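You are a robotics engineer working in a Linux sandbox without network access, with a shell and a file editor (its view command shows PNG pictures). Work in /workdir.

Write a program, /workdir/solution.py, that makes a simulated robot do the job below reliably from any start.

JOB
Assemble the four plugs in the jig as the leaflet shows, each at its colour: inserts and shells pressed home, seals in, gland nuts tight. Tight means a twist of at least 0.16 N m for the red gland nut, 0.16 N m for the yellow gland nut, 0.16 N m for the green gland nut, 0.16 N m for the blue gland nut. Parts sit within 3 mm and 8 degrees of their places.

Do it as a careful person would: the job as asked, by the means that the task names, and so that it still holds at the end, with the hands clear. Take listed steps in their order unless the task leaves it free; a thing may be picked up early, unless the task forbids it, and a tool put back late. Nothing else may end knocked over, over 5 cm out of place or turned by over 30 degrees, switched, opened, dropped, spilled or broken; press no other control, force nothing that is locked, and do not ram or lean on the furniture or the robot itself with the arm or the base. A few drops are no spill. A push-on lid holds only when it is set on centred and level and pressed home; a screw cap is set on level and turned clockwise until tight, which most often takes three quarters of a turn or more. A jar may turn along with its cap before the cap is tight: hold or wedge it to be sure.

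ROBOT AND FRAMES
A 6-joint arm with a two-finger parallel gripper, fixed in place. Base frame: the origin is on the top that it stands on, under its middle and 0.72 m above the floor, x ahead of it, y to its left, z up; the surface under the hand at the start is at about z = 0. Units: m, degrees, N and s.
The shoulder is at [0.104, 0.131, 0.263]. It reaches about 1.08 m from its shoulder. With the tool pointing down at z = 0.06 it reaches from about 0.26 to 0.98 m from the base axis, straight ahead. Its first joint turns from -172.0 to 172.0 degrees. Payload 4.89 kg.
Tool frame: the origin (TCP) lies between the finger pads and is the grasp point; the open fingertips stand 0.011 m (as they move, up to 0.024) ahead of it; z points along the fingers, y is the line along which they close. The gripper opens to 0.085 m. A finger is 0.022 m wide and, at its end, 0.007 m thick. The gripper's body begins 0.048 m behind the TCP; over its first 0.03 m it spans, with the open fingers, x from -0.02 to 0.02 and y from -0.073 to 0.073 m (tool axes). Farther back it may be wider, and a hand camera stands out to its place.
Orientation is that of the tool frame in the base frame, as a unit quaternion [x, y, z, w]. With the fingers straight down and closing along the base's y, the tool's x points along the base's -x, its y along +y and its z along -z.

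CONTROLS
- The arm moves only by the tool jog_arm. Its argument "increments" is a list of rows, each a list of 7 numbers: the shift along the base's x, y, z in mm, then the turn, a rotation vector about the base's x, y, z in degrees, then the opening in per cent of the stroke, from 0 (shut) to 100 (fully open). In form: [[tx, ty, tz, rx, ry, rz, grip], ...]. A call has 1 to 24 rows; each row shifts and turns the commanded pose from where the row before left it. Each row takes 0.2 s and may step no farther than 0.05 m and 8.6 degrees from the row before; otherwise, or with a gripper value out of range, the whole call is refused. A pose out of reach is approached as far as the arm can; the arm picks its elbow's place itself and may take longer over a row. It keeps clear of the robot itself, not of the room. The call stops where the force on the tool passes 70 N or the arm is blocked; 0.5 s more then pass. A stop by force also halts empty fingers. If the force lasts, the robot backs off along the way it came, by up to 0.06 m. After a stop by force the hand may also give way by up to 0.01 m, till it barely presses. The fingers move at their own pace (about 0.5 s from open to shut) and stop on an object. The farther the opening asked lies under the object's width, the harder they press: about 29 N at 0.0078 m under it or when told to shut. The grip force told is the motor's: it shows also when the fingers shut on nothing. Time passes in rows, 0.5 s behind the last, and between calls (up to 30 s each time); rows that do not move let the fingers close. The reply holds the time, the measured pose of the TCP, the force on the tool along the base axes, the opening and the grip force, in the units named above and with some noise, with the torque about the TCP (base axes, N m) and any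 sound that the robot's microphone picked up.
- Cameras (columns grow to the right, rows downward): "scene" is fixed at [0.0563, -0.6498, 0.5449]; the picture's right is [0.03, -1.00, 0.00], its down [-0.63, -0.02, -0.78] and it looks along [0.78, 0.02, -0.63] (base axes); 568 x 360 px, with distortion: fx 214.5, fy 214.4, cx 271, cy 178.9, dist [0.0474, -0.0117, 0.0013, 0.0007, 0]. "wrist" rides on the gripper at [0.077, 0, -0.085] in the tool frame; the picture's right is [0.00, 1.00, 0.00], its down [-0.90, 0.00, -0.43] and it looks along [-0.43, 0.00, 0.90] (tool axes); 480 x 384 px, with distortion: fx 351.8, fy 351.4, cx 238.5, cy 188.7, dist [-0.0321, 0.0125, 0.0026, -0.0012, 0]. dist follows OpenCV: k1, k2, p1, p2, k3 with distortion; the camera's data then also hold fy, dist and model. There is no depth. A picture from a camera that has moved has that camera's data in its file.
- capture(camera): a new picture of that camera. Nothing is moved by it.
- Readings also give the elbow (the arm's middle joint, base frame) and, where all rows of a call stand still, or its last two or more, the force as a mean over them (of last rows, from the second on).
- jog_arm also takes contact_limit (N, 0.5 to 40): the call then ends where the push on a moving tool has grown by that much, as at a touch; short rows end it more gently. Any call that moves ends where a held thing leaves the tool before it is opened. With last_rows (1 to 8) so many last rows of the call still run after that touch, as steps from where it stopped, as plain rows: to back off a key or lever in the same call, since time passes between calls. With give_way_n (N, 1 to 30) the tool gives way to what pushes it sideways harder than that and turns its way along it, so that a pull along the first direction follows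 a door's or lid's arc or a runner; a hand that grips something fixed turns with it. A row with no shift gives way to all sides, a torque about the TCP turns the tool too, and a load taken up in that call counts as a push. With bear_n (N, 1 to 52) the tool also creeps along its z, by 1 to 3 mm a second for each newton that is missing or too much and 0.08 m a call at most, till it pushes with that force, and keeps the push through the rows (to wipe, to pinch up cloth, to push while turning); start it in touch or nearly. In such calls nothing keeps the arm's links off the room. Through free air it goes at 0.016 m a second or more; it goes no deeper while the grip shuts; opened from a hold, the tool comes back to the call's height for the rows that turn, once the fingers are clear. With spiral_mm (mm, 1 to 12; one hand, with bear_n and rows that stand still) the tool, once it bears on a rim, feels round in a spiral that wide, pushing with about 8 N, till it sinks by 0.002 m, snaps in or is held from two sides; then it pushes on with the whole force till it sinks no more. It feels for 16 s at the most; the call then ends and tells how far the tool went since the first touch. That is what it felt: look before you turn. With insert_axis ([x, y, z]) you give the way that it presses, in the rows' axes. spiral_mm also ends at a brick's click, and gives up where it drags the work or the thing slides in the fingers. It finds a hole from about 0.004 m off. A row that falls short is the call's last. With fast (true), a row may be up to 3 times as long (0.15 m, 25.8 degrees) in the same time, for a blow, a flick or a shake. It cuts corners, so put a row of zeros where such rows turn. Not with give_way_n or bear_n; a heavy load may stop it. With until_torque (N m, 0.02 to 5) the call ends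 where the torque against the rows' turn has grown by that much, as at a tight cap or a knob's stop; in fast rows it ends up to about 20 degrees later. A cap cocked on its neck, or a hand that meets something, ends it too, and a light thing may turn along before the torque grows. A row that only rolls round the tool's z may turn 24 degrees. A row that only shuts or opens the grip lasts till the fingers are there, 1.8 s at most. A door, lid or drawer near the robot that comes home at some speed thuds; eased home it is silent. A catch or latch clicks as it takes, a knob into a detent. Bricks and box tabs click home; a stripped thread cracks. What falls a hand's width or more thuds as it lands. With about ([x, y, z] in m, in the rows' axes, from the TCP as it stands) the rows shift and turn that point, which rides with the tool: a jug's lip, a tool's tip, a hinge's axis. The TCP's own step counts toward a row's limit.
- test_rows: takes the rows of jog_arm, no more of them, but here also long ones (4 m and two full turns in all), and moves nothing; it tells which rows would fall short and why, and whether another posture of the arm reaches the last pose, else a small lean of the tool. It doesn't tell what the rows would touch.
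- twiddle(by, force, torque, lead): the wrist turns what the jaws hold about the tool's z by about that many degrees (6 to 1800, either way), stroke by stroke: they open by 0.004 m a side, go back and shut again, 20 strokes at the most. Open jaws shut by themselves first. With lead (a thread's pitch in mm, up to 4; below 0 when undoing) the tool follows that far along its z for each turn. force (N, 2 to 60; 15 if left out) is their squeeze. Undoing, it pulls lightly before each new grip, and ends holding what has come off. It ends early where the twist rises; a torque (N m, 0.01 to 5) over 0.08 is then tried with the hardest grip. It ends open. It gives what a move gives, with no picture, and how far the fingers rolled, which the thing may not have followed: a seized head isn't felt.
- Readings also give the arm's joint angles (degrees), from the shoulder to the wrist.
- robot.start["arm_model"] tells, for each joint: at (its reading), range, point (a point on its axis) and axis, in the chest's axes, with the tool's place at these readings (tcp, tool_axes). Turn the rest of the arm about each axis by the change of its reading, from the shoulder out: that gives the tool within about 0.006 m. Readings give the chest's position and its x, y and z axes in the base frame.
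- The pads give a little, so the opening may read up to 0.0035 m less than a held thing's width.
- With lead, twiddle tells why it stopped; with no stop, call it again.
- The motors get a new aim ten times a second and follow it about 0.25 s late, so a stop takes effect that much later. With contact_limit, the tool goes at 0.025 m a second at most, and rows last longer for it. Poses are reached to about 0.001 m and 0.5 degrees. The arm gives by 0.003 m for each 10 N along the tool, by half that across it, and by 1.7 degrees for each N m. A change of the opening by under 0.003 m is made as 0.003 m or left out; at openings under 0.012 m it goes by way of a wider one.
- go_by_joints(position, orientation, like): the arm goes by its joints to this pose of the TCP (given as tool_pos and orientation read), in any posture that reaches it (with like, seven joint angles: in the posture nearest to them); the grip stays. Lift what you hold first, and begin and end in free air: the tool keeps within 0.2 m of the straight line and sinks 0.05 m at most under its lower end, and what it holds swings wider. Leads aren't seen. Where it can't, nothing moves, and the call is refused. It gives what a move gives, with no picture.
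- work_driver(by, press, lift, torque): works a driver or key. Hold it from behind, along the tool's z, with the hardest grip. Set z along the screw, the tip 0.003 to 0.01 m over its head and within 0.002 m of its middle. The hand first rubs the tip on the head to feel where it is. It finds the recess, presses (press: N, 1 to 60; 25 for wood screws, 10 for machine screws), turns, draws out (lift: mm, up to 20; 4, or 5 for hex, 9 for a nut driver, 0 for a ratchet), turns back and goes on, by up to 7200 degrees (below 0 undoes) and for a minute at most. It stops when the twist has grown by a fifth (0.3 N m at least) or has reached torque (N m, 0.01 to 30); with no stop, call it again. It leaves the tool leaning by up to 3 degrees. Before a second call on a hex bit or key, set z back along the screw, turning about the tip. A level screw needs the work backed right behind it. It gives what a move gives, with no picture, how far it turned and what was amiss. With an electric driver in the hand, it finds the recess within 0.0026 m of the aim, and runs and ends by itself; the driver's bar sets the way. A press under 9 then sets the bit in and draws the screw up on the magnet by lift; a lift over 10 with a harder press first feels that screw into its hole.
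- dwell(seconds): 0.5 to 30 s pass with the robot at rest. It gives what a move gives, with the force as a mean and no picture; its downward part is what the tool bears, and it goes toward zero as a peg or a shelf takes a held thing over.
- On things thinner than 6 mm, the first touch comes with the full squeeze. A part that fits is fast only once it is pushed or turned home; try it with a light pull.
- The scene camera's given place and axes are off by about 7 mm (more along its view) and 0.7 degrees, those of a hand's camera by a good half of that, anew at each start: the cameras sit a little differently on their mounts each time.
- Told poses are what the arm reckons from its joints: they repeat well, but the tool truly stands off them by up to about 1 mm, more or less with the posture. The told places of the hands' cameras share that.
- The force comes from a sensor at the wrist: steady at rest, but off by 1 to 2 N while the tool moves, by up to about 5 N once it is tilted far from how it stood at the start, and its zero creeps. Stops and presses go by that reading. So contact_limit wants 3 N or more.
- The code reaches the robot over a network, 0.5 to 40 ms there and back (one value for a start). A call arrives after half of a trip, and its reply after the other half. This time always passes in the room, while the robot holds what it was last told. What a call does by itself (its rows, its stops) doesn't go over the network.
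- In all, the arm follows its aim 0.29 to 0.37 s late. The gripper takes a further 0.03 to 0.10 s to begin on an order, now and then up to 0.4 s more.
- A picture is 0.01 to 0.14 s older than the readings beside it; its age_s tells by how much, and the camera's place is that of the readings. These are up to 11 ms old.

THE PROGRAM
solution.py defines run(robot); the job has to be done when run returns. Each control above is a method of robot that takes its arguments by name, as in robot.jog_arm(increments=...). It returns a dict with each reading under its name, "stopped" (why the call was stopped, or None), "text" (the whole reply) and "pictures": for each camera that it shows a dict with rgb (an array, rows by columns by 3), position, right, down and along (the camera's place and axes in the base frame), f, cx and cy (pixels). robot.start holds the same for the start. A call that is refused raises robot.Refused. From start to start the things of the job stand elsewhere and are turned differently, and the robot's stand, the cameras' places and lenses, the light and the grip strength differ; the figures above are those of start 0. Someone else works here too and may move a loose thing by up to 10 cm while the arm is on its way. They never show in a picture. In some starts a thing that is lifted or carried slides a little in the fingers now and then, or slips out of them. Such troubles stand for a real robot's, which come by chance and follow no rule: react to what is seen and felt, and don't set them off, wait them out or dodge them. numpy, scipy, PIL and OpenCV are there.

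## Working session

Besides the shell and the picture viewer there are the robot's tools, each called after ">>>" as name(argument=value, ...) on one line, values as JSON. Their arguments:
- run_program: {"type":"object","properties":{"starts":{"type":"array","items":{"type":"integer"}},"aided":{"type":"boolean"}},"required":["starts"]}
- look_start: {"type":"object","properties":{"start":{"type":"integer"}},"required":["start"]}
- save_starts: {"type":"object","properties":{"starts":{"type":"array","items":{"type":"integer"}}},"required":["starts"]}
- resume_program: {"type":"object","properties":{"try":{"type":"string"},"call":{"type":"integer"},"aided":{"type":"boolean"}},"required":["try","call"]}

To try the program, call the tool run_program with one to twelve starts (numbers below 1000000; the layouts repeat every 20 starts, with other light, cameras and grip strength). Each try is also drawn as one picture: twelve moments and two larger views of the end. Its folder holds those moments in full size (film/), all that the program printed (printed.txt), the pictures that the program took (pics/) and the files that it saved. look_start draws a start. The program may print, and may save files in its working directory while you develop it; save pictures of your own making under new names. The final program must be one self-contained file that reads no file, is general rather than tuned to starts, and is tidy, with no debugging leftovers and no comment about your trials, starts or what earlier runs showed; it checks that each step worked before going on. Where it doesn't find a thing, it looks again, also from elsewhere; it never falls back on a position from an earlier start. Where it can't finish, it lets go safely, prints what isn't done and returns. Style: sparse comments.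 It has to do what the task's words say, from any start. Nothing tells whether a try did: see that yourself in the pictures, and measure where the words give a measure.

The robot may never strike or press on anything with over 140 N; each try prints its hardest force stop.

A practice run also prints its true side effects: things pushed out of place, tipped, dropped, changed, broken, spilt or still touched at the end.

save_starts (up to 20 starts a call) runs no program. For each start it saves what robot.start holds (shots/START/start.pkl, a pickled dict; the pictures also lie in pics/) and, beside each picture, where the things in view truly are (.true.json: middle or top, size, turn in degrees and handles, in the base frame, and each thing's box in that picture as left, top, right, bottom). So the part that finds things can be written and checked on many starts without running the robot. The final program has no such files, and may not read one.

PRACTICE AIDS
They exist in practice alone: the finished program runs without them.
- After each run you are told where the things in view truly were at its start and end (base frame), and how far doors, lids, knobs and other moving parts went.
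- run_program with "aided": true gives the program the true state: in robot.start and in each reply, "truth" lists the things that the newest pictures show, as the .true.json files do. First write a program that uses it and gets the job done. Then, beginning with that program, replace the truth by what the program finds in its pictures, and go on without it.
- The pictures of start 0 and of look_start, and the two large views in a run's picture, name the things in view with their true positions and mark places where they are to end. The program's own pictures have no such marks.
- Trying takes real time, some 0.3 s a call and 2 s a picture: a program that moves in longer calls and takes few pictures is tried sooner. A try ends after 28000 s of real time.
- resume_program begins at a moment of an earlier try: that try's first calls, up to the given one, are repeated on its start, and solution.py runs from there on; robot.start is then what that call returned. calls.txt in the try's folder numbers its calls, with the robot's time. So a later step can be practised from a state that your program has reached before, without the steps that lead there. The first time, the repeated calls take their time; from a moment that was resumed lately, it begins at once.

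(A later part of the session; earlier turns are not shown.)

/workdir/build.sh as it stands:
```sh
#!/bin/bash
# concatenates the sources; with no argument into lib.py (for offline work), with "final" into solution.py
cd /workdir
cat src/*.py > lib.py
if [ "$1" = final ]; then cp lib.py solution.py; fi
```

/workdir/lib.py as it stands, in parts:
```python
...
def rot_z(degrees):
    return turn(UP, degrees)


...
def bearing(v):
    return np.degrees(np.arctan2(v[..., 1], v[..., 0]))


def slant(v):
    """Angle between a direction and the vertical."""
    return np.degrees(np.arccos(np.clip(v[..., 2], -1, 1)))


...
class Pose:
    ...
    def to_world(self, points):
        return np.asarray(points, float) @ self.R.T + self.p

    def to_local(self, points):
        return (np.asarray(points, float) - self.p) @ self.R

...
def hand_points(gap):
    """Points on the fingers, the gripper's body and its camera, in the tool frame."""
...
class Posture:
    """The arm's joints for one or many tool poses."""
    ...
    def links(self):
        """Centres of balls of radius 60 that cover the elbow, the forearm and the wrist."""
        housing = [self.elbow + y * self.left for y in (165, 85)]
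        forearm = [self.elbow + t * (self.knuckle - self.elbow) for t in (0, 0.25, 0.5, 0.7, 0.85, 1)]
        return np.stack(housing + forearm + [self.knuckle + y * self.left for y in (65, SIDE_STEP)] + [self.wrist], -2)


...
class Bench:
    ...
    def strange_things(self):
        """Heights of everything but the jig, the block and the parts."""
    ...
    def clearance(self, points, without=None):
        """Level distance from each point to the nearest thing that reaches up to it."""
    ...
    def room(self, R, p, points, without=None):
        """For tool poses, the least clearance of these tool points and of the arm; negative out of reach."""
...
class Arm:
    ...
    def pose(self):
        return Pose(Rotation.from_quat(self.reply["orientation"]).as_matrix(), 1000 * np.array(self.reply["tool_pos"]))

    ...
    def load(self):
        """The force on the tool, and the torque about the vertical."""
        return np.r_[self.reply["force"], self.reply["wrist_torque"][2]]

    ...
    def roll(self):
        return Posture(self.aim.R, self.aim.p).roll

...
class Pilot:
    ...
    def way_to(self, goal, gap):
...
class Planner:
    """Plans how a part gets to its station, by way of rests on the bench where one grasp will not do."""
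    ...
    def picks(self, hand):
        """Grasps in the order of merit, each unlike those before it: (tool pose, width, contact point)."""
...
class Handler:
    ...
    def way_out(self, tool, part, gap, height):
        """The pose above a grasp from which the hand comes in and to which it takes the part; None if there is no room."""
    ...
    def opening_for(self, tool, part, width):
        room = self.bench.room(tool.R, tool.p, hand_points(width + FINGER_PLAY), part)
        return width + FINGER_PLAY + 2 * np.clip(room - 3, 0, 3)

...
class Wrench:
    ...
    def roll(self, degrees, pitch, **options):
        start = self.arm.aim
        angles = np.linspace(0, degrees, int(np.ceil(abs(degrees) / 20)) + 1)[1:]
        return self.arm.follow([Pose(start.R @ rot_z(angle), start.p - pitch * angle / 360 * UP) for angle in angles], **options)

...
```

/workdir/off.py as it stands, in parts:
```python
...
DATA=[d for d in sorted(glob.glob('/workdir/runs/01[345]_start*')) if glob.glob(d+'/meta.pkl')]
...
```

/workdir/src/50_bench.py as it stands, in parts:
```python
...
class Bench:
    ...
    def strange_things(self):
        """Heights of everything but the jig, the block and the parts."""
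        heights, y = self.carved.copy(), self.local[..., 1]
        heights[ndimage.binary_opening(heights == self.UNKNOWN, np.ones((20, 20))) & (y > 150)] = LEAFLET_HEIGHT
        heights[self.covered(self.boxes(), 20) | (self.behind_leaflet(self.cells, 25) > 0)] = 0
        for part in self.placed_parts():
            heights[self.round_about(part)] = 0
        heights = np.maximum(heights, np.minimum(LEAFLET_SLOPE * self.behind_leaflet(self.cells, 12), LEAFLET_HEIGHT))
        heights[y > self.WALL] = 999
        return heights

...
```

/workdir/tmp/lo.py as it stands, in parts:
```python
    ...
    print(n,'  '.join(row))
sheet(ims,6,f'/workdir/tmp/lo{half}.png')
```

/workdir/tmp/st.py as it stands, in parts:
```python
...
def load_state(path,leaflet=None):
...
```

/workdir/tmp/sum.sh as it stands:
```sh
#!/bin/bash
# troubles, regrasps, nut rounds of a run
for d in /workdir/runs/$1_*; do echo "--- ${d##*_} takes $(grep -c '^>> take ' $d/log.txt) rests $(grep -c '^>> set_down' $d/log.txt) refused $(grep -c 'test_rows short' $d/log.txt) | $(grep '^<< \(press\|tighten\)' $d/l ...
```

>>> run_program(starts=[102,103,1031,1014,1047,1005,1000,1008,1041,1082,1016,1013], aided=true)

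```text
start 102: the program ran to its end; ended at 1127 s after 934 calls; force stops 0; side effects: none; picture: runs/043_start102/film.png
truly, at the start (base frame, m): cord seal middle [0.372, -0.556, 0.009], turned 122.0 degrees; cord seal middle [0.325, -0.6, 0.009], turned 11.0 degrees; cord seal middle [0.271, -0.775, 0.009], turned 21.0 degrees; cord seal middle [0.458, -0.844, 0.009], turned -110.0 degrees; red pin insert middle [0.281, -0.192, 0.027], turned -94.0 degrees; red plug shell middle [0.1, -0.726, 0.022], turned 53.0 degrees; red gland nut middle [0.384, -0.236, 0.011], turned -99.0 degrees; yellow pin insert middle [0.215, -0.187, 0.027], turned -94.0 degrees; yellow plug shell middle [0.281, -0.895, 0.022], turned -96.0 degrees; yellow gland nut middle [0.349, -0.352, 0.011], turned 37.0 degrees; green pin insert middle [0.276, -0.257, 0.027], turned -94.0 degrees; green plug shell middle [0.106, -0.653, 0.022], turned 88.0 degrees; green gland nut middle [0.46, -0.296, 0.011], turned -179.0 degrees; blue pin insert middle [0.243, -0.334, 0.018], turned 175.0 degrees; blue plug shell middle [0.274, -0.718, 0.022], turned -50.0 degrees; blue gland nut middle [0.435, -0.208, 0.011], turned -174.0 degrees
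truly, at the end (base frame, m): cord seal middle [0.21, -0.483, 0.075], turned 23.0 degrees; cord seal middle [0.21, -0.557, 0.075], turned 47.0 degrees; cord seal middle [0.211, -0.631, 0.075], turned 174.0 degrees; red plug shell middle [0.21, -0.409, 0.053], turned 53.0 degrees; red gland nut middle [0.21, -0.409, 0.077], turned 165.0 degrees; yellow pin insert middle [0.21, -0.483, 0.029], turned -91.0 degrees; yellow plug shell middle [0.21, -0.483, 0.053], turned -98.0 degrees; yellow gland nut middle [0.21, -0.483, 0.077], turned 3.0 degrees; green plug shell middle [0.21, -0.557, 0.052], turned 118.0 degrees; green gland nut middle [0.21, -0.557, 0.077], turned 133.0 degrees; blue plug shell middle [0.21, -0.631, 0.052], turned -20.0 degrees; blue gland nut middle [0.21, -0.631, 0.077], turned -175.0 degrees; plug leaflet middle [0.511, -0.55, 0.133], turned -87.0 degrees; slotted block middle [0.246, -0.222, 0.012], turned -94.0 degrees
real 1497 cpu 136 calls 934

start 103: the program ran to its end; ended at 1099 s after 930 calls; force stops 0; side effects: none; picture: runs/043_start103/film.png
truly, at the start (base frame, m): cord seal middle [0.325, -0.77, 0.009], turned -156.0 degrees; cord seal middle [0.373, -0.79, 0.009], turned 169.0 degrees; cord seal middle [0.366, -0.828, 0.009], turned 92.0 degrees; cord seal middle [0.322, -0.943, 0.009], turned -98.0 degrees; red pin insert middle [0.293, -0.263, 0.027], turned -91.0 degrees; red plug shell middle [0.269, -0.775, 0.022], turned -168.0 degrees; red gland nut middle [0.415, -0.3, 0.011], turned 146.0 degrees; yellow pin insert middle [0.265, -0.179, 0.022], turned -106.0 degrees; yellow plug shell middle [0.249, -0.861, 0.022], turned 142.0 degrees; yellow gland nut middle [0.363, -0.416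, 0.011], turned -117.0 degrees; green pin insert middle [0.282, -0.362, 0.026], turned -179.0 degrees; green plug shell middle [0.139, -0.754, 0.022], turned 42.0 degrees; green gland nut middle [0.352, -0.294, 0.011], turned -2.0 degrees; blue pin insert middle [0.225, -0.328, 0.027], turned -91.0 degrees; blue plug shell middle [0.351, -0.671, 0.022], turned 22.0 degrees; blue gland nut middle [0.464, -0.232, 0.011], turned 116.0 degrees
truly, at the end (base frame, m): cord seal middle [0.26, -0.533, 0.075], turned -165.0 degrees; cord seal middle [0.26, -0.607, 0.075], turned 124.0 degrees; cord seal middle [0.26, -0.681, 0.075], turned -136.0 degrees; yellow pin insert middle [0.26, -0.533, 0.029], turned -90.0 degrees; yellow plug shell middle [0.26, -0.533, 0.052], turned 141.0 degrees; yellow gland nut middle [0.26, -0.533, 0.077], turned -175.0 degrees; green plug shell middle [0.26, -0.607, 0.052], turned -2.0 degrees; green gland nut middle [0.26, -0.607, 0.076], turned -103.0 degrees; blue plug shell middle [0.26, -0.681, 0.052], turned 9.0 degrees; blue gland nut middle [0.26, -0.681, 0.077], turned 138.0 degrees; plug leaflet middle [0.554, -0.537, 0.133], turned -91.0 degrees; slotted block middle [0.259, -0.295, 0.012], turned -91.0 degrees
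real 1527 cpu 129 calls 930

start 1031: the program ran to its end; ended at 1266 s after 1029 calls; force stops 0; side effects: none; picture: runs/043_start1031/film.png
truly, at the start (base frame, m): cord seal middle [0.423, -0.305, 0.009], turned 7.0 degrees; cord seal middle [0.286, -0.372, 0.009], turned 5.0 degrees; cord seal middle [0.206, -0.379, 0.009], turned -86.0 degrees; cord seal middle [0.201, -0.463, 0.009], turned -8.0 degrees; red pin insert middle [0.785, -0.311, 0.018], turned -172.0 degrees; red plug shell middle [0.162, -0.146, 0.022], turned -84.0 degrees; red gland nut middle [0.841, -0.42, 0.011], turned -33.0 degrees; yellow pin insert middle [0.88, -0.143, 0.022], turned -101.0 degrees; yellow plug shell middle [0.166, -0.281, 0.022], turned -82.0 degrees; yellow gland nut middle [0.719, -0.292, 0.011], turned -146.0 degrees; green pin insert middle [0.626, -0.297, 0.022], turned -152.0 degrees; green plug shell middle [0.368, -0.11, 0.022], turned -48.0 degrees; green gland nut middle [0.677, -0.352, 0.011], turned 97.0 degrees; blue pin insert middle [0.678, -0.136, 0.027], turned -170.0 degrees; blue plug shell middle [0.274, -0.23, 0.022], turned -89.0 degrees; blue gland nut middle [0.868, -0.288, 0.011], turned -60.0 degrees
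truly, at the end (base frame, m): cord seal middle [0.369, -0.21, 0.075], turned 20.0 degrees; cord seal middle [0.443, -0.21, 0.076], turned 7.0 degrees; red plug shell middle [0.591, -0.21, 0.053], turned -114.0 degrees; red gland nut middle [0.591, -0.21, 0.077], turned -152.0 degrees; yellow pin insert middle [0.517, -0.21, 0.029], turned 180.0 degrees; yellow plug shell middle [0.517, -0.21, 0.053], turned 67.0 degrees; yellow gland nut middle [0.517, -0.21, 0.077], turned 167.0 degrees; green pin insert middle [0.443, -0.21, 0.029], turned -180.0 degrees; green plug shell middle [0.443, -0.21, 0.053], turned -63.0 degrees; green gland nut middle [0.443, -0.21, 0.077], turned 15.0 degrees; blue plug shell middle [0.369, -0.21, 0.052], turned -149.0 degrees; blue gland nut middle [0.369, -0.21, 0.077], turned -103.0 degrees; plug leaflet middle [0.481, -0.515, 0.133], turned 175.0 degrees; slotted block middle [0.717, -0.162, 0.012], turned -170.0 degrees
real 1600 cpu 177 calls 1029

start 1014: the program ran to its end; ended at 1281 s after 1055 calls; force stops 0; side effects: none; picture: runs/043_start1014/film.png
truly, at the start (base frame, m): red pin insert middle [0.336, -0.277, 0.022], turned 117.0 degrees; red plug shell middle [0.268, -0.963, 0.022], turned -20.0 degrees; red gland nut middle [0.422, -0.27, 0.011], turned 162.0 degrees; yellow pin insert middle [0.188, -0.284, 0.027], turned -95.0 degrees; yellow plug shell middle [0.432, -0.833, 0.022], turned 94.0 degrees; yellow gland nut middle [0.36, -0.42, 0.011], turned -42.0 degrees; green pin insert middle [0.248, -0.356, 0.027], turned -95.0 degrees; green plug shell middle [0.15, -0.697, 0.022], turned -97.0 degrees; green gland nut middle [0.418, -0.411, 0.011], turned -4.0 degrees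; blue pin insert middle [0.182, -0.35, 0.027], turned -95.0 degrees; blue plug shell middle [0.225, -0.815, 0.022], turned -64.0 degrees; blue gland nut middle [0.457, -0.217, 0.011], turned -79.0 degrees; plug leaflet middle [0.562, -0.555, 0.133], turned -92.0 degrees; grey lead middle [0.425, -0.074, 0.003]; slotted block middle [0.218, -0.32, 0.012], turned -95.0 degrees; black lead middle [0.329, -0.074, 0.003]
truly, at the end (base frame, m): cord seal middle [0.26, -0.533, 0.075], turned -56.0 degrees; cord seal middle [0.26, -0.607, 0.076], turned 72.0 degrees; cord seal middle [0.261, -0.681, 0.076], turned 25.0 degrees; red plug shell middle [0.26, -0.459, 0.052], turned 11.0 degrees; red gland nut middle [0.26, -0.459, 0.076], turned 72.0 degrees; yellow pin insert middle [0.26, -0.533, 0.029], turned -91.0 degrees; yellow plug shell middle [0.26, -0.533, 0.052], turned 78.0 degrees; yellow gland nut middle [0.26, -0.533, 0.077], turned -91.0 degrees; green plug shell middle [0.26, -0.607, 0.053], turned -98.0 degrees; green gland nut middle [0.26, -0.607, 0.077], turned -94.0 degrees; blue plug shell middle [0.26, -0.681, 0.053], turned -109.0 degrees; blue gland nut middle [0.26, -0.681, 0.077], turned -59.0 degrees; plug leaflet middle [0.562, -0.555, 0.133], turned -92.0 degrees; slotted block middle [0.218, -0.32, 0.012], turned -95.0 degrees
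truly, parts that move: brown mailer left inner wall turns from 90 (shut) to 0 (open) degrees: 0 at the start, 0 to 0 on the way, 0 at the end; brown mailer left lid wing turns from 90 (shut) to 0 (open) degrees: 0 at the start, 0 to 0 on the way, 0 at the end; brown mailer left wall top turns from 90 (shut) to 0 (open) degrees: 0 at the start, 0 to 0 on the way, 0 at the end
real 1578 cpu 158 calls 1055

start 1047: the program ran to its end; ended at 1146 s after 954 calls; force stops 0; side effects: none; picture: runs/043_start1047/film.png
truly, at the start (base frame, m): cord seal middle [0.802, -0.313, 0.009], turned -160.0 degrees; cord seal middle [0.826, -0.455, 0.009], turned 132.0 degrees; red pin insert middle [0.455, 0.008, 0.022], turned -86.0 degrees; red plug shell middle [0.63, -0.562, 0.022], turned -12.0 degrees; red gland nut middle [0.542, 0.034, 0.011], turned 109.0 degrees; yellow pin insert middle [0.306, -0.111, 0.022], turned -47.0 degrees; yellow plug shell middle [0.889, -0.515, 0.022], turned -101.0 degrees; yellow gland nut middle [0.58, -0.064, 0.011], turned -176.0 degrees; green pin insert middle [0.495, -0.154, 0.027], turned -45.0 degrees; green plug shell middle [0.749, -0.543, 0.022], turned 22.0 degrees; green gland nut middle [0.586, 0.087, 0.011], turned -41.0 degrees; blue pin insert middle [0.448, -0.201, 0.027], turned -45.0 degrees; blue plug shell middle [0.859, -0.395, 0.022], turned -30.0 degrees; blue gland nut middle [0.641, 0.073, 0.011], turned 121.0 degrees; slotted block middle [0.448, -0.154, 0.012], turned -45.0 degrees; white lead middle [0.289, 0.043, 0.003]
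truly, at the end (base frame, m): cord seal middle [0.683, -0.316, 0.076], turned 76.0 degrees; cord seal middle [0.736, -0.369, 0.076], turned -29.0 degrees; red plug shell middle [0.579, -0.212, 0.052], turned 42.0 degrees; red gland nut middle [0.579, -0.212, 0.076], turned 21.0 degrees; yellow pin insert middle [0.631, -0.264, 0.029], turned -45.0 degrees; yellow plug shell middle [0.631, -0.264, 0.052], turned -116.0 degrees; yellow gland nut middle [0.631, -0.264, 0.077], turned 109.0 degrees; green pin insert middle [0.684, -0.316, 0.029], turned -46.0 degrees; green plug shell middle [0.684, -0.316, 0.053], turned 53.0 degrees; green gland nut middle [0.684, -0.316, 0.077], turned -53.0 degrees; blue pin insert middle [0.736, -0.368, 0.029], turned -45.0 degrees; blue plug shell middle [0.736, -0.368, 0.053], turned 0.0 degrees; blue gland nut middle [0.736, -0.368, 0.077], turned 66.0 degrees; plug leaflet middle [0.855, -0.095, 0.133], turned -45.0 degrees; slotted block middle [0.448, -0.154, 0.012], turned -45.0 degrees
truly, parts that move: brown mailer left inner wall turns from 90 (shut) to 0 (open) degrees: 0 at the start, 0 to 0 on the way, 0 at the end
real 1523 cpu 148 calls 954

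start 1005: the program ran to its end; ended at 1082 s after 904 calls; force stops 0; side effects: none; picture: runs/043_start1005/film.png
truly, at the start (base frame, m): red pin insert middle [0.42, 0.019, 0.022], turned 74.0 degrees; red plug shell middle [0.766, -0.576, 0.022], turned 38.0 degrees; red gland nut middle [0.538, -0.009, 0.011], turned -52.0 degrees; yellow pin insert middle [0.286, -0.116, 0.022], turned 140.0 degrees; yellow plug shell middle [0.829, -0.52, 0.022], turned 133.0 degrees; yellow gland nut middle [0.583, -0.113, 0.011], turned -20.0 degrees; green pin insert middle [0.498, -0.153, 0.027], turned -24.0 degrees; green plug shell middle [0.774, -0.451, 0.022], turned -46.0 degrees; green gland nut middle [0.533, -0.088, 0.011], turned -35.0 degrees; blue pin insert middle [0.487, -0.25, 0.027], turned -125.0 degrees; blue plug shell middle [0.884, -0.421, 0.022], turned 165.0 degrees; blue gland nut middle [0.532, 0.081, 0.011], turned 116.0 degrees; grey lead middle [0.424, 0.178, 0.003]; black lead middle [0.356, 0.11, 0.003]; grey lead plug middle [0.328, 0.236, 0.008], turned 45.0 degrees; grey lead connector middle [0.366, 0.272, 0.007], turned 45.0 degrees
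truly, at the end (base frame, m): cord seal middle [0.632, -0.264, 0.076], turned -43.0 degrees; cord seal middle [0.684, -0.316, 0.076], turned 148.0 degrees; cord seal middle [0.736, -0.369, 0.076], turned 176.0 degrees; red plug shell middle [0.579, -0.211, 0.053], turned 83.0 degrees; red gland nut middle [0.579, -0.211, 0.077], turned -144.0 degrees; yellow pin insert middle [0.631, -0.264, 0.029], turned -44.0 degrees; yellow plug shell middle [0.631, -0.264, 0.053], turned 149.0 degrees; yellow gland nut middle [0.631, -0.264, 0.077], turned -34.0 degrees; green plug shell middle [0.684, -0.316, 0.053], turned -16.0 degrees; green gland nut middle [0.684, -0.316, 0.077], turned -116.0 degrees; blue plug shell middle [0.736, -0.368, 0.053], turned 121.0 degrees; blue gland nut middle [0.736, -0.368, 0.077], turned 138.0 degrees; plug leaflet middle [0.832, -0.08, 0.133], turned -45.0 degrees; slotted block middle [0.454, -0.169, 0.012], turned -24.0 degrees
truly, parts that move: brown mailer left inner wall turns from 90 (shut) to 0 (open) degrees: 0 at the start, 0 to 0 on the way, 0 at the end; brown mailer left wall top turns from 90 (shut) to 0 (open) degrees: 0 at the start, 0 to 0 on the way, 0 at the end
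real 1370 cpu 121 calls 904

start 1000: the program ran to its end; ended at 1035 s after 890 calls; force stops 0; side effects: none; picture: runs/043_start1000/film.png
truly, at the start (base frame, m): cord seal middle [0.838, -0.253, 0.009], turned -131.0 degrees; cord seal middle [0.83, -0.384, 0.009], turned 130.0 degrees; red pin insert middle [0.418, -0.058, 0.022], turned -82.0 degrees; red plug shell middle [0.803, -0.563, 0.022], turned 108.0 degrees; red gland nut middle [0.494, 0.03, 0.011], turned 43.0 degrees; yellow pin insert middle [0.409, -0.248, 0.027], turned -7.0 degrees; yellow plug shell middle [0.975, -0.437, 0.022], turned -49.0 degrees; yellow gland nut middle [0.637, -0.04, 0.011], turned -178.0 degrees; green pin insert middle [0.483, -0.19, 0.027], turned -7.0 degrees; green plug shell middle [0.695, -0.454, 0.022], turned 45.0 degrees; green gland nut middle [0.539, -0.106, 0.011], turned 154.0 degrees; blue pin insert middle [0.475, -0.256, 0.027], turned -7.0 degrees; blue plug shell middle [0.826, -0.306, 0.022], turned -145.0 degrees; blue gland nut middle [0.6, 0.09, 0.011], turned -105.0 degrees; slotted block middle [0.446, -0.219, 0.012], turned -7.0 degrees
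truly, at the end (base frame, m): cord seal middle [0.736, -0.368, 0.076], turned 94.0 degrees; cord seal middle [0.631, -0.263, 0.076], turned 139.0 degrees; cord seal middle [0.684, -0.316, 0.076], turned -91.0 degrees; red plug shell middle [0.579, -0.211, 0.052], turned 168.0 degrees; red gland nut middle [0.579, -0.211, 0.077], turned 27.0 degrees; yellow pin insert middle [0.631, -0.264, 0.029], turned -45.0 degrees; yellow plug shell middle [0.631, -0.264, 0.053], turned -92.0 degrees; yellow gland nut middle [0.631, -0.264, 0.077], turned 107.0 degrees; green plug shell middle [0.684, -0.316, 0.053], turned 30.0 degrees; green gland nut middle [0.684, -0.316, 0.077], turned 83.0 degrees; blue plug shell middle [0.736, -0.368, 0.053], turned -144.0 degrees; blue gland nut middle [0.736, -0.368, 0.077], turned 171.0 degrees; plug leaflet middle [0.872, -0.077, 0.133], turned -44.0 degrees; slotted block middle [0.446, -0.219, 0.012], turned -7.0 degrees
truly, parts that move: brown mailer left inner wall turns from 90 (shut) to 0 (open) degrees: 0 at the start, 0 to 0 on the way, 0 at the end
real 1333 cpu 116 calls 890

start 1008: the program ran to its end; ended at 1490 s after 1211 calls; force stops 0; side effects: none; picture: runs/043_start1008/film.png
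truly, at the start (base frame, m): cord seal middle [0.416, -0.618, 0.009], turned 123.0 degrees; cord seal middle [0.332, -0.773, 0.009], turned -38.0 degrees; cord seal middle [0.486, -0.827, 0.009], turned -136.0 degrees; cord seal middle [0.481, -0.885, 0.009], turned -145.0 degrees; red pin insert middle [0.141, -0.248, 0.019], turned 41.0 degrees; red plug shell middle [0.103, -0.712, 0.022], turned -140.0 degrees; red gland nut middle [0.441, -0.274, 0.011], turned -86.0 degrees; yellow pin insert middle [0.133, -0.353, 0.027], turned -59.0 degrees; yellow plug shell middle [0.323, -0.845, 0.022], turned -95.0 degrees; yellow gland nut middle [0.411, -0.401, 0.011], turned -82.0 degrees; green pin insert middle [0.344, -0.381, 0.022], turned 36.0 degrees; green plug shell middle [0.227, -0.8, 0.022], turned -28.0 degrees; green gland nut middle [0.407, -0.339, 0.011], turned -110.0 degrees; blue pin insert middle [0.168, -0.41, 0.027], turned -59.0 degrees; blue plug shell middle [0.378, -0.684, 0.022], turned -11.0 degrees; blue gland nut middle [0.447, -0.178, 0.011], turned 154.0 degrees
truly, at the end (base frame, m): cord seal middle [0.261, -0.681, 0.075], turned 122.0 degrees; cord seal middle [0.26, -0.607, 0.076], turned 180.0 degrees; yellow pin insert middle [0.26, -0.533, 0.029], turned 89.0 degrees; yellow plug shell middle [0.26, -0.533, 0.053], turned -125.0 degrees; yellow gland nut middle [0.26, -0.533, 0.077], turned -115.0 degrees; green pin insert middle [0.26, -0.607, 0.029], turned 90.0 degrees; green plug shell middle [0.26, -0.607, 0.053], turned -28.0 degrees; green gland nut middle [0.26, -0.607, 0.077], turned 147.0 degrees; blue pin insert middle [0.26, -0.681, 0.029], turned 90.0 degrees; blue plug shell middle [0.261, -0.681, 0.052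], turned -27.0 degrees; blue gland nut middle [0.261, -0.681, 0.076], turned 98.0 degrees; plug leaflet middle [0.559, -0.562, 0.133], turned -90.0 degrees; slotted block middle [0.179, -0.364, 0.012], turned -59.0 degrees
real 1771 cpu 204 calls 1211

start 1041: the program ran to its end; ended at 1333 s after 1093 calls; force stops 0; side effects: none; picture: runs/043_start1041/film.png
truly, at the start (base frame, m): cord seal middle [0.505, -0.36, 0.009], turned -173.0 degrees; red pin insert middle [0.867, -0.281, 0.019], turned -94.0 degrees; red plug shell middle [0.272, -0.111, 0.022], turned -31.0 degrees; red gland nut middle [0.807, -0.452, 0.011], turned 77.0 degrees; yellow pin insert middle [0.855, -0.131, 0.022], turned -135.0 degrees; yellow plug shell middle [0.144, -0.308, 0.022], turned -95.0 degrees; yellow gland nut middle [0.649, -0.307, 0.011], turned 153.0 degrees; green pin insert middle [0.708, -0.302, 0.026], turned -175.0 degrees; green plug shell middle [0.213, -0.196, 0.022], turned -165.0 degrees; green gland nut middle [0.772, -0.355, 0.011], turned -82.0 degrees; blue pin insert middle [0.656, -0.17, 0.022], turned -14.0 degrees; blue plug shell middle [0.264, -0.394, 0.022], turned -177.0 degrees; blue gland nut middle [0.836, -0.351, 0.011], turned 107.0 degrees; plug leaflet middle [0.542, -0.499, 0.133], turned -180.0 degrees; slotted block middle [0.745, -0.235, 0.012], turned 180.0 degrees
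truly, at the end (base frame, m): cord seal middle [0.369, -0.21, 0.076], turned 24.0 degrees; cord seal middle [0.443, -0.21, 0.075], turned 74.0 degrees; red plug shell middle [0.591, -0.21, 0.052], turned -76.0 degrees; red gland nut middle [0.591, -0.21, 0.077], turned 14.0 degrees; yellow pin insert middle [0.517, -0.21, 0.029], turned 179.0 degrees; yellow plug shell middle [0.517, -0.21, 0.052], turned 25.0 degrees; yellow gland nut middle [0.517, -0.21, 0.077], turned 132.0 degrees; green pin insert middle [0.443, -0.21, 0.029], turned -180.0 degrees; green plug shell middle [0.443, -0.21, 0.052], turned -34.0 degrees; green gland nut middle [0.443, -0.21, 0.077], turned -175.0 degrees; blue plug shell middle [0.369, -0.21, 0.053], turned -146.0 degrees; blue gland nut middle [0.369, -0.21, 0.077], turned -33.0 degrees; plug leaflet middle [0.542, -0.499, 0.133], turned -180.0 degrees; slotted block middle [0.745, -0.235, 0.012], turned 180.0 degrees
truly, parts that move: brown mailer left lid wing turns from 90 (shut) to 0 (open) degrees: 0 at the start, 0 to 0 on the way, 0 at the end
real 1725 cpu 179 calls 1093

start 1082: the program ran to its end; ended at 1051 s after 903 calls; force stops 0; side effects: none; picture: runs/043_start1082/film.png
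truly, at the start (base frame, m): cord seal middle [0.271, -0.775, 0.009], turned 21.0 degrees; cord seal middle [0.458, -0.844, 0.009], turned -110.0 degrees; red pin insert middle [0.281, -0.192, 0.027], turned -94.0 degrees; red plug shell middle [0.1, -0.726, 0.022], turned 53.0 degrees; red gland nut middle [0.384, -0.236, 0.011], turned -99.0 degrees; yellow pin insert middle [0.215, -0.187, 0.027], turned -94.0 degrees; yellow plug shell middle [0.281, -0.895, 0.022], turned -96.0 degrees; yellow gland nut middle [0.349, -0.352, 0.011], turned 37.0 degrees; green pin insert middle [0.276, -0.257, 0.027], turned -94.0 degrees; green plug shell middle [0.106, -0.653, 0.022], turned 88.0 degrees; green gland nut middle [0.46, -0.296, 0.011], turned -179.0 degrees; blue pin insert middle [0.243, -0.334, 0.018], turned 175.0 degrees; blue plug shell middle [0.274, -0.718, 0.022], turned -50.0 degrees; blue gland nut middle [0.435, -0.208, 0.011], turned -174.0 degrees; grey lead middle [0.375, -0.024, 0.003]; grey lead connector middle [0.401, 0.083, 0.007], turned 0.0 degrees
truly, at the end (base frame, m): red plug shell middle [0.21, -0.409, 0.052], turned 32.0 degrees; red gland nut middle [0.21, -0.409, 0.077], turned 173.0 degrees; yellow plug shell middle [0.21, -0.483, 0.052], turned -76.0 degrees; yellow gland nut middle [0.21, -0.483, 0.077], turned -12.0 degrees; green plug shell middle [0.21, -0.557, 0.053], turned 117.0 degrees; green gland nut middle [0.46, -0.296, 0.011], turned -179.0 degrees; blue plug shell middle [0.21, -0.631, 0.052], turned -24.0 degrees; blue gland nut middle [0.21, -0.631, 0.077], turned 36.0 degrees; slotted block middle [0.246, -0.222, 0.012], turned -94.0 degrees; plug leaflet middle [0.511, -0.55, 0.133], turned -87.0 degrees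; grey lead middle [0.375, -0.024, 0.003]; black lead middle [0.279, -0.024, 0.003]; white lead middle [0.184, -0.024, 0.003]; grey lead plug middle [0.349, 0.085, 0.008], turned 0.0 degrees; black lead connector middle [0.306, 0.083, 0.007], turned 0.0 degrees; black lead plug middle [0.254, 0.085, 0.008], turned 0.0 degrees
green plug: not done: gland nut
real 1358 cpu 157 calls 903

start 1016: the program ran to its end; ended at 1198 s after 994 calls; force stops 0; side effects: none; picture: runs/043_start1016/film.png
truly, at the start (base frame, m): cord seal middle [0.887, -0.32, 0.009], turned 133.0 degrees; cord seal middle [0.835, -0.31, 0.009], turned 12.0 degrees; cord seal middle [0.967, -0.427, 0.009], turned 170.0 degrees; cord seal middle [0.916, -0.421, 0.009], turned -130.0 degrees; red pin insert middle [0.38, -0.02, 0.022], turned 17.0 degrees; red plug shell middle [0.611, -0.564, 0.022], turned 118.0 degrees; red gland nut middle [0.718, 0.105, 0.011], turned 19.0 degrees; yellow pin insert middle [0.422, -0.115, 0.027], turned -38.0 degrees; yellow plug shell middle [0.897, -0.475, 0.022], turned -174.0 degrees; yellow gland nut middle [0.594, -0.082, 0.011], turned -53.0 degrees; green pin insert middle [0.514, -0.103, 0.027], turned -38.0 degrees; green plug shell middle [0.802, -0.458, 0.022], turned -159.0 degrees; green gland nut middle [0.637, 0.006, 0.011], turned 157.0 degrees; blue pin insert middle [0.474, -0.155, 0.027], turned -38.0 degrees; blue plug shell middle [0.835, -0.372, 0.022], turned 45.0 degrees; blue gland nut middle [0.502, 0.064, 0.011], turned 179.0 degrees
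truly, at the end (base frame, m): cord seal middle [0.631, -0.264, 0.076], turned 87.0 degrees; cord seal middle [0.736, -0.369, 0.075], turned 86.0 degrees; cord seal middle [0.684, -0.317, 0.075], turned 165.0 degrees; red plug shell middle [0.579, -0.211, 0.052], turned -172.0 degrees; red gland nut middle [0.579, -0.211, 0.077], turned -58.0 degrees; yellow pin insert middle [0.631, -0.264, 0.029], turned -45.0 degrees; yellow plug shell middle [0.631, -0.264, 0.053], turned -175.0 degrees; yellow gland nut middle [0.631, -0.264, 0.077], turned -109.0 degrees; green plug shell middle [0.684, -0.316, 0.052], turned -129.0 degrees; green gland nut middle [0.684, -0.316, 0.077], turned 39.0 degrees; blue plug shell middle [0.736, -0.368, 0.052], turned 30.0 degrees; blue gland nut middle [0.736, -0.368, 0.077], turned -161.0 degrees; plug leaflet middle [0.903, -0.101, 0.133], turned -46.0 degrees; slotted block middle [0.468, -0.109, 0.012], turned -38.0 degrees
real 1494 cpu 139 calls 994

start 1013: the program ran to its end; ended at 1120 s after 932 calls; force stops 0; side effects: none; picture: runs/043_start1013/film.png
truly, at the start (base frame, m): cord seal middle [0.3, -0.782, 0.009], turned -152.0 degrees; cord seal middle [0.419, -0.846, 0.009], turned 168.0 degrees; cord seal middle [0.346, -0.837, 0.009], turned 119.0 degrees; cord seal middle [0.282, -0.956, 0.009], turned 116.0 degrees; red pin insert middle [0.318, -0.272, 0.027], turned -90.0 degrees; red plug shell middle [0.149, -0.798, 0.022], turned 119.0 degrees; red gland nut middle [0.437, -0.3, 0.011], turned -63.0 degrees; yellow pin insert middle [0.104, -0.342, 0.022], turned -12.0 degrees; yellow plug shell middle [0.263, -0.894, 0.022], turned 85.0 degrees; yellow gland nut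 middle [0.392, -0.429, 0.011], turned 100.0 degrees; green pin insert middle [0.313, -0.405, 0.018], turned 138.0 degrees; green plug shell middle [0.246, -0.784, 0.022], turned -70.0 degrees; green gland nut middle [0.412, -0.368, 0.011], turned -21.0 degrees; blue pin insert middle [0.252, -0.338, 0.027], turned -90.0 degrees; blue plug shell middle [0.376, -0.774, 0.022], turned -10.0 degrees; blue gland nut middle [0.565, -0.28, 0.011], turned 150.0 degrees
truly, at the end (base frame, m): cord seal middle [0.26, -0.607, 0.076], turned 116.0 degrees; cord seal middle [0.26, -0.681, 0.076], turned 76.0 degrees; red plug shell middle [0.26, -0.459, 0.053], turned 164.0 degrees; red gland nut middle [0.26, -0.459, 0.077], turned -160.0 degrees; yellow pin insert middle [0.26, -0.533, 0.029], turned 90.0 degrees; yellow plug shell middle [0.26, -0.533, 0.053], turned 144.0 degrees; yellow gland nut middle [0.26, -0.533, 0.077], turned 46.0 degrees; green pin insert middle [0.26, -0.607, 0.029], turned 90.0 degrees; green plug shell middle [0.26, -0.607, 0.053], turned -115.0 degrees; green gland nut middle [0.26, -0.607, 0.077], turned -79.0 degrees; blue plug shell middle [0.26, -0.681, 0.053], turned -43.0 degrees; blue gland nut middle [0.26, -0.681, 0.077], turned 94.0 degrees; plug leaflet middle [0.568, -0.581, 0.133], turned -90.0 degrees; slotted block middle [0.285, -0.305, 0.012], turned -90.0 degrees
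real 1413 cpu 148 calls 932
```

```bash
cd /workdir; tmp/sum.sh 043; grep -h "== leaflet" runs/043_start{102,1082}/log.txt; grep -A12 ">> install gland nut green" runs/043_start1082/log.txt | grep -v "^[0-9]" | head; grep -h "<< reach\|== located green gland" runs/043_start102/log.txt | tail -7; ls runs/043_start1082/state*
```

```text
--- start1000 takes 2 rests 2 refused 0 | p-0.79 p-0.59 p-0.69 p-0.79 t0.30 p-1.29 t0.41 p-0.79 t0.29 p-0.89 t0.32 p-1.09 
 1 the blue gland nut has moved.; 1 the blue gland nut is not where it was.;
--- start1005 takes 1 rests 4 refused 0 | p-0.16 p-0.36 p-0.46 p-0.36 t0.34 p-0.46 t0.40 p-0.66 t0.33 p-0.46 t0.28 p-0.66 

--- start1008 takes 2 rests 7 refused 0 | p-0.03 p-0.23 p-0.33 p-0.43 p-0.63 t0.23 p-0.33 t0.33 p-0.43 t0.28 p-0.63 t0.29 p-1.13 
 2 there was no room to take the red insert.; 1 the fingers did not close on the seal.; 1 the seal is not where it was.;
--- start1013 takes 3 rests 2 refused 0 | p-0.07 p0.03 p-0.07 p0.03 t0.31 p-0.37 t0.29 p-0.37 t0.29 p-0.27 t0.38 p-0.37 
 1 could not lift the seal.; 1 could not lift the yellow gland nut.;
--- start1014 takes 2 rests 5 refused 3 | p-0.73 p-0.43 p-0.73 p-0.63 t0.29 p-1.23 t0.35 p-0.93 t0.40 p-0.73 t0.32 p-0.83 
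 1 the red insert is not where it was.; 3 there was no room to take the red insert.;
--- start1016 takes 2 rests 4 refused 0 | p0.38 p0.38 p0.48 p0.38 t0.27 p-0.32 t0.30 p0.28 t0.34 p-0.22 t0.35 p-0.22 
 1 the red shell has moved.; 1 the red shell is not where it was.;
--- start102 takes 1 rests 4 refused 0 | p-0.08 p-0.38 p-0.38 p-0.48 t0.30 p-0.38 t0.31 p-0.48 t0.28 p-0.88 t0.36 p-0.88 

--- start103 takes 2 rests 1 refused 0 | p-0.71 p-0.81 p-0.71 p-0.91 t0.31 p-1.21 t0.36 p-1.21 t0.39 p-1.51 t0.30 p-1.31 
 1 the blue shell is not where it was.;
--- start1031 takes 2 rests 6 refused 0 | p-0.71 p-0.81 p-0.81 p-0.71 t0.28 p-0.81 t0.29 p-0.71 t0.32 p-1.11 t0.38 p-1.51 
 1 the seal has moved.; 1 the seal is not where it was.;
--- start1041 takes 1 rests 8 refused 0 | p-0.98 p-0.88 p-0.88 p-0.98 t0.41 p-1.38 t0.31 p-1.48 t0.22 p-1.48 t0.37 p-1.58 t0.28 p-0.78 

--- start1047 takes 2 rests 5 refused 0 | p-0.06 p0.14 p0.14 p-0.06 t0.30 p-0.86 t0.37 p-0.46 t0.28 p-0.16 t0.35 p-0.26 
 1 the red insert is not where it was.;
--- start1082 takes 1 rests 3 refused 0 | p-0.73 p-0.63 p-0.63 p-0.73 t0.30 p-1.03 t0.30 p-1.23 t0.33 p-1.63 
 8 there was no room to take the green gland nut.; 1 PRINT green plug: not done: gland nut;
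== leaflet [ 40. 205.   0.] 210.0
== leaflet [ 35. 205.   0.] 210.0
>> install gland nut green call 744
>> move_on green gland nut green call 744
>> locate green gland nut call 744
== located green gland nut <459.8 -295.9 10.4 tilt 0.5 x@-0> err [-0.2  0.1 -0.6] true tilt 0
>> reach green gland nut . call 751
== dumped 751
>> nudge green gland nut call 751
!! move_on there was no room to take the green gland nut
--
>> install gland nut green call 753
<< reach <383.5 -236.3 27.4 tilt 179.5 x@180>
<< reach <348.8 -351.7 28.0 tilt 178.6 x@-180>
== located green gland nut <460.1 -295.9 10.2 tilt 0.8 x@-0> err [ 0.1  0.1 -0.8] true tilt 0
<< reach <460.0 -285.5 26.8 tilt 165.8 x@90>
== located green gland nut <110.3 -720.1 10.0 tilt 0.6 x@-0> err [ 0.3 -0.1 -1. ] true tilt 0
<< reach <110.1 -720.1 27.7 tilt 179.4 x@-15>
<< reach <434.5 -207.4 27.9 tilt 179.4 x@-15>
runs/043_start1082/state_751.pkl
runs/043_start1082/state_759.pkl
runs/043_start1082/state_860.pkl
runs/043_start1082/state_868.pkl
runs/043_start1082/state_876.pkl
runs/043_start1082/state_884.pkl
runs/043_start1082/state_892.pkl
runs/043_start1082/state_900.pkl
```

```bash
cd /workdir; cat tmp/st.py; grep -B3 -A12 "could not lift" runs/043_start1013/log.txt | grep -v "PRINT" | cut -c1-220 | head -24
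```

```text
import sys,pickle; sys.path.insert(0,'/workdir')
from lib import *
import lib
np.set_printoptions(precision=1,suppress=True,linewidth=170)
class FakeArm:
    def can_follow(s,w): return True
def load_state(path,leaflet=None):
    d=pickle.load(open(path,'rb')); P=lambda t:t and Pose(*t)
    b=Bench(P(d['jig'])); b.block=P(d['block']); b.carved=d['carved'].astype(float)
    if 'leaflet' in d: b.leaflet,b.leaflet_half=P(d['leaflet']),d['leaflet_half']
    else: b.leaflet,b.leaflet_half=b.frame@Pose(rot_z(leaflet[2]),[*leaflet[:2],0]),210
    arm=FakeArm(); arm.aim=P(d['aim']); arm.gap=d['width']; pil=Pilot(arm,b); st=Stock(pil)
    for p,(pose,station) in zip(st.parts,d['parts']): p.pose=P(pose); p.station=station
    part=st.parts[d['part']]
    if part.pose is None: pil.held,pil.in_hand=part,P(d['in_hand'])
    h=Handler(st); h.width=d['width']
    return b,pil,st,h,part
489 t=552 jog 5 {'contact_limit': 6} [ 281.  -948.1   33.7] F [-0.1, 0.2, 1.5] T [0.03, 0.01, -0.02] gap 25.2 0.0 j6 -10.1 
490 t=553 jog 2  [ 281.1 -948.1   33.7] F [0.1, 0.0, 1.8] T [0.07, 0.04, -0.02] gap 12.4 26.1 j6 -10.1 
491 t=554 jog 4  [ 281.3 -947.7   81.3] F [0.0, 0.2, 0.8] T [-0.01, 0.0, -0.03] gap 2.9 0.1 j6 -10.1 stopped in row 4: the held thing left the tool; the commanded pose is now the measured one
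!! pick could not lift the seal
!! move_on could not lift the seal
!! install could not lift the seal
>> recover call 491
492 t=556 jog 2  [ 281.2 -947.7   81.2] F [0.0, 0.2, 1.2] T [0.02, 0.0, -0.04] gap 10.8 0.1 j6 -10.1 
493 t=558 jog 6 {'contact_limit': 12} [ 281.2 -947.7  136.3] F [-0.1, -0.2, 0.6] T [0.04, -0.02, -0.03] gap 10.8 0.0 j6 -10.1 
>> install seal blue call 493
>> take call 493
495 t=562 jog 14  [ 235.9 -384.7  275.3] F [0.2, -0.2, 0.6] T [0.04, 0.02, 0.0] gap 85.1 0.0 j6 82.4 
496 t=563 go_ 0  [ 235.9 -384.7  275.6] F [0.1, -0.5, 0.8] T [0.07, 0.02, 0.0] gap 85.1 0.0 j6 82.4 
497 capture take
499 t=566 jog 7  [ 282.5 -153.6  260. ] F [-0.1, -0.5, 0.9] T [0.1, -0.04, -0.04] gap 85.1 0.1 j6 66.5 
500 capture take
502 t=571 jog 24  [ 432.  -265.   276.3] F [0.2, 0.4, 0.5] T [-0.06, 0.03, 0.02] gap 85.1 0.1 j6 -128.5 
503 t=572 jog 1  [ 431.9 -264.8  276.4] F [0.1, 0.3, 0.6] T [-0.05, 0.03, 0.03] gap 85.1 0.0 j6 -128.4 
--
668 t=771 jog 5 {'contact_limit': 6} [ 392.5 -428.4   27.5] F [0.6, -0.5, 0.9] T [0.07, 0.1, 0.01] gap 39.6 0.0 j6 -111.4 
669 t=772 jog 2  [ 392.2 -428.5   27.6] F [0.3, -0.6, 1.0] T [0.07, 0.07, 0.01] gap 28.1 25.1 j6 -111.2 
670 t=774 jog 5  [ 392.3 -428.6   77.6] F [0.8, -0.3, 0.6] T [0.04, 0.12, 0.01] gap 18.7 0.1 j6 -111.2 stopped in row 5: the held thing left the tool; the commanded pose is now the measured one
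!! pick could not lift the yellow gland nut
!! move_on could not lift the yellow gland nut
```

```bash
cd /workdir; cat > tmp/g2.py <<'E'
import sys; sys.path.insert(0,'/workdir/tmp')
from st import *
b,pil,st,h,p=load_state(sys.argv[1])
print('leaflet',b.frame.to_local(b.leaflet.p),bearing((b.frame.R.T@b.leaflet.R)[:,0]),'part',b.frame.to_local(p.pose.p))
pl=Planner(b,p,b.jig); g=pl.grasps
R,P=p.pose.R@g.R,p.pose.to_world(g.p); k=(slant(-R[...,2])<33)
R,P=R[k],P[k]; pts=hand_points(34)
hand=b.clearance(pts@np.swapaxes(R,-1,-2)+P[:,None],p).min(-1); po=Posture(R,P); L=b.frame.to_local(po.links())
sh=193-L[:,0,1]-60; room=b.room(R,P,pts,p)
for i in np.argsort(-np.minimum(hand,sh))[:10]: print(round(slant(-R[i,:,2])),round(bearing(b.frame.R.T@-R[i,:,2])),g.contact[k][i],'hand %.1f shelf %.1f room %.1f'%(hand[i],sh[i],room[i]),po.in_reach[i],round(po.roll[i]),pl.pick_costs[k][i])
for tool,w,c in pl.picks(pil.arm.aim):
    gap=h.opening_for(tool,p,w); ab=h.way_out(tool,p,gap,55); print(gap,ab and ab.p,ab and bool(pil.way_to(ab,gap)))
s=b.strange_things(); i,j=((b.frame.to_local(p.pose.p)[:2]+b.HALF)/5).astype(int); print(s[i-14:i+16:2,j-14:j+18:2].T[::-1].astype(int))
E
python3 tmp/g2.py runs/043_start1082/state_751.pkl
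```

```text
leaflet [ 35. 205.   0.] 3.500000000000001 part [-224.1  249.7   10.4]
0 -7 [-6.  -0.  18.7] hand -0.6 shelf 21.4 room -9.0 True -68 inf
10 103 [ 0.   0.  17.7] hand -0.6 shelf 7.5 room -9.0 True -62 inf
10 103 [ 0.   0.  19.7] hand -0.6 shelf 9.7 room -9.0 True -62 inf
10 103 [ 6.   0.  18.7] hand -0.6 shelf 5.7 room -9.0 True -62 inf
10 103 [-6.  -0.  18.7] hand -0.6 shelf 10.4 room -9.0 True -63 inf
20 -74 [ 0.   0.  19.7] hand -0.6 shelf 36.8 room -0.6 True -77 inf
20 -74 [ 6.   0.  18.7] hand -0.6 shelf 34.0 room -0.6 True -76 inf
10 -73 [ 0.   0.  17.7] hand -0.6 shelf 27.6 room -0.6 True -72 inf
20 -104 [ 6.   0.  18.7] hand -0.6 shelf 22.3 room -0.6 True -42 inf
10 -102 [ 0.   0.  17.7] hand -0.6 shelf 23.4 room -0.6 True -40 inf
[[  0   0   0   0   0   0   0   0   0   0   0 275 275 275 275]
 [  0   0   0   0   0   0   0   0   0   0   0 270 269 268 266]
 [  0   0   0   0   0   0   0   0   0   0   0 250 249 248 246]
 [  0   0   0   0   0   0   0   0   0   0   0 230 229 228 226]
 [  0   0   0   0   0   0   0   0   0   0   0 210 209 208 206]
 [  0   0   0   0   0   0   0   0   0   0   0 190 189 188 186]
 [  0   0   0   0   0   0   0   0   0   0   0 170 169 168 166]
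 [  0   0   0   0   0   0   0   0   0   0   0 150 149 148 147]
 [  0   0   0   0   0   0   0   0   0   0   0 130 129 128 127]
 [  0   0   0   0   0   0   0   0   0   0   0 110 109 108 107]
 [  0   0   0   0   0   0   0   0   0   0   0  90  89  88  87]
 [  0   0   0   0   0   0   0   0   0   0   0  70  69  68  67]
 [  0   0   0   0   0   0   0   0   0   0   0  50  49  48  47]
 [  0   0   0   0   0   0   0   0   0   0   0  30  29  28  27]
 [  0   0   0   0   0   0   0   0   0   0   0  10   9   8   7]
 [  0   0   0   0   0   0   0   0   0   0   0   0   0   0   0]]
```

```bash
cd /workdir; cat > tmp/lf.py <<'E'
import sys; sys.path.insert(0,'/workdir')
from off import *
import re
J={int(d.split('start')[1]):Pose(*pickle.load(open(d+'/meta.pkl','rb'))['jig']) for d in DATA}
true={2:(511,-550,-87),3:(554,-537,-91),11:(481,-515,175),14:(562,-555,-92),7:(855,-95,-45),5:(832,-80,-45),0:(872,-77,-44),8:(559,-562,-90),1:(542,-499,180),16:(903,-101,-46),13:(568,-581,-90)}
for f in sorted(glob.glob('/workdir/runs/0[234]*_start*/log.txt')):
    n=int(f.split('start')[1].split('/')[0])%20; m=re.search(r'== leaflet \[(.*?)\]',open(f).read())
    if m and n in true:
        x,y,a=true[n]; foot=J[n].to_local(np.array([x,y,0])-92*rot_z(a)[:,1]); print(n,(np.array(m.group(1).split(),float)-foot)[:2].round(),end='; ')
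E
python3 tmp/lf.py
```

```text
1 [ 3. -2.]; 13 [-3. -1.]; 14 [-2. -5.]; 16 [3. 0.]; 8 [ 1. -2.]; 0 [ 3. -5.]; 1 [ 3. -2.]; 2 [5. 1.]; 5 [-1. -5.]; 7 [-3. -0.]; 8 [ 1. -2.]; 13 [-3. -1.]; 16 [ 3. -5.]; 0 [ 3. -5.]; 8 [-4. -2.]; 3 [-0. -2.]; 11 [-1. -4.]; 14 [-7. -0.]; 0 [-2. -5.]; 5 [-1. -5.]; 8 [ 1. -2.]; 13 [-3. -6.]; 14 [ 3. -5.]; 16 [ 3. -5.]; 2 [ 5. -4.]; 3 [-0. -2.]; 11 [-1. -4.]; 1 [ 3. -2.]; 7 [-3. -5.]; 2 [ 0. -4.]; 
```

```bash
cd /workdir; sed -i 's/self.behind_leaflet(self.cells, 12)/self.behind_leaflet(self.cells, 6)/' src/50_bench.py; ./build.sh; python3 tmp/g2.py runs/043_start1082/state_751.pkl | head -16;  for x in 25 30 35; do python3 tmp/plan2.py 2 $x | grep green; done
```

```text
leaflet [ 35. 205.   0.] 3.500000000000001 part [-224.1  249.7   10.4]
15 -164 [-6.  -0.  18.7] hand 5.4 shelf 5.7 room 5.4 True 26 1.6415654572998324
15 -180 [-6.  -0.  18.7] hand 4.4 shelf 3.9 room 3.9 True 43 2.263167193511448
20 -134 [ 0.   0.  19.7] hand 3.1 shelf 8.4 room 3.1 True -8 2.4202019099882035
30 -119 [ 0.   0.  19.7] hand 3.1 shelf 3.2 room -9.0 False -27 inf
20 -149 [ 0.   0.  19.7] hand 4.4 shelf 2.4 room 2.4 True 9 2.729343282420403
15 -164 [ 0.   0.  17.7] hand 1.9 shelf 5.6 room 1.9 True 26 2.5998987906331656
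15 -164 [ 0.   0.  19.7] hand 1.9 shelf 8.6 room 1.9 True 26 2.799898790633166
15 -149 [-6.  -0.  18.7] hand 0.6 shelf 8.9 room 0.6 True 9 inf
30 -119 [ 6.   0.  18.7] hand 0.6 shelf 2.0 room -9.0 False -26 inf
15 -134 [-6.  -0.  18.7] hand 0.6 shelf 13.5 room 0.6 True -8 inf
38.55 [ 456.9 -285.8   79.7] True
34.05 [ 454.8 -291.5   80.6] True
[[  0   0   0   0   0   0   0   0   0   0   0 275 275 275 274]
 [  0   0   0   0   0   0   0   0   0   0   0 258 257 256 254]
 [  0   0   0   0   0   0   0   0   0   0   0 238 237 236 234]
green gland nut [-224.  249.   11.] 8.2 [(15, -149, 123)]
green gland nut [-224.  249.   11.] 7.1 [(15, -149, 123), (15, -179, 128)]
green gland nut [-224.  249.   11.] 7.1 [(15, -149, 123), (15, -179, 128), (15, -119, 113), (10, 150, 123)]
```

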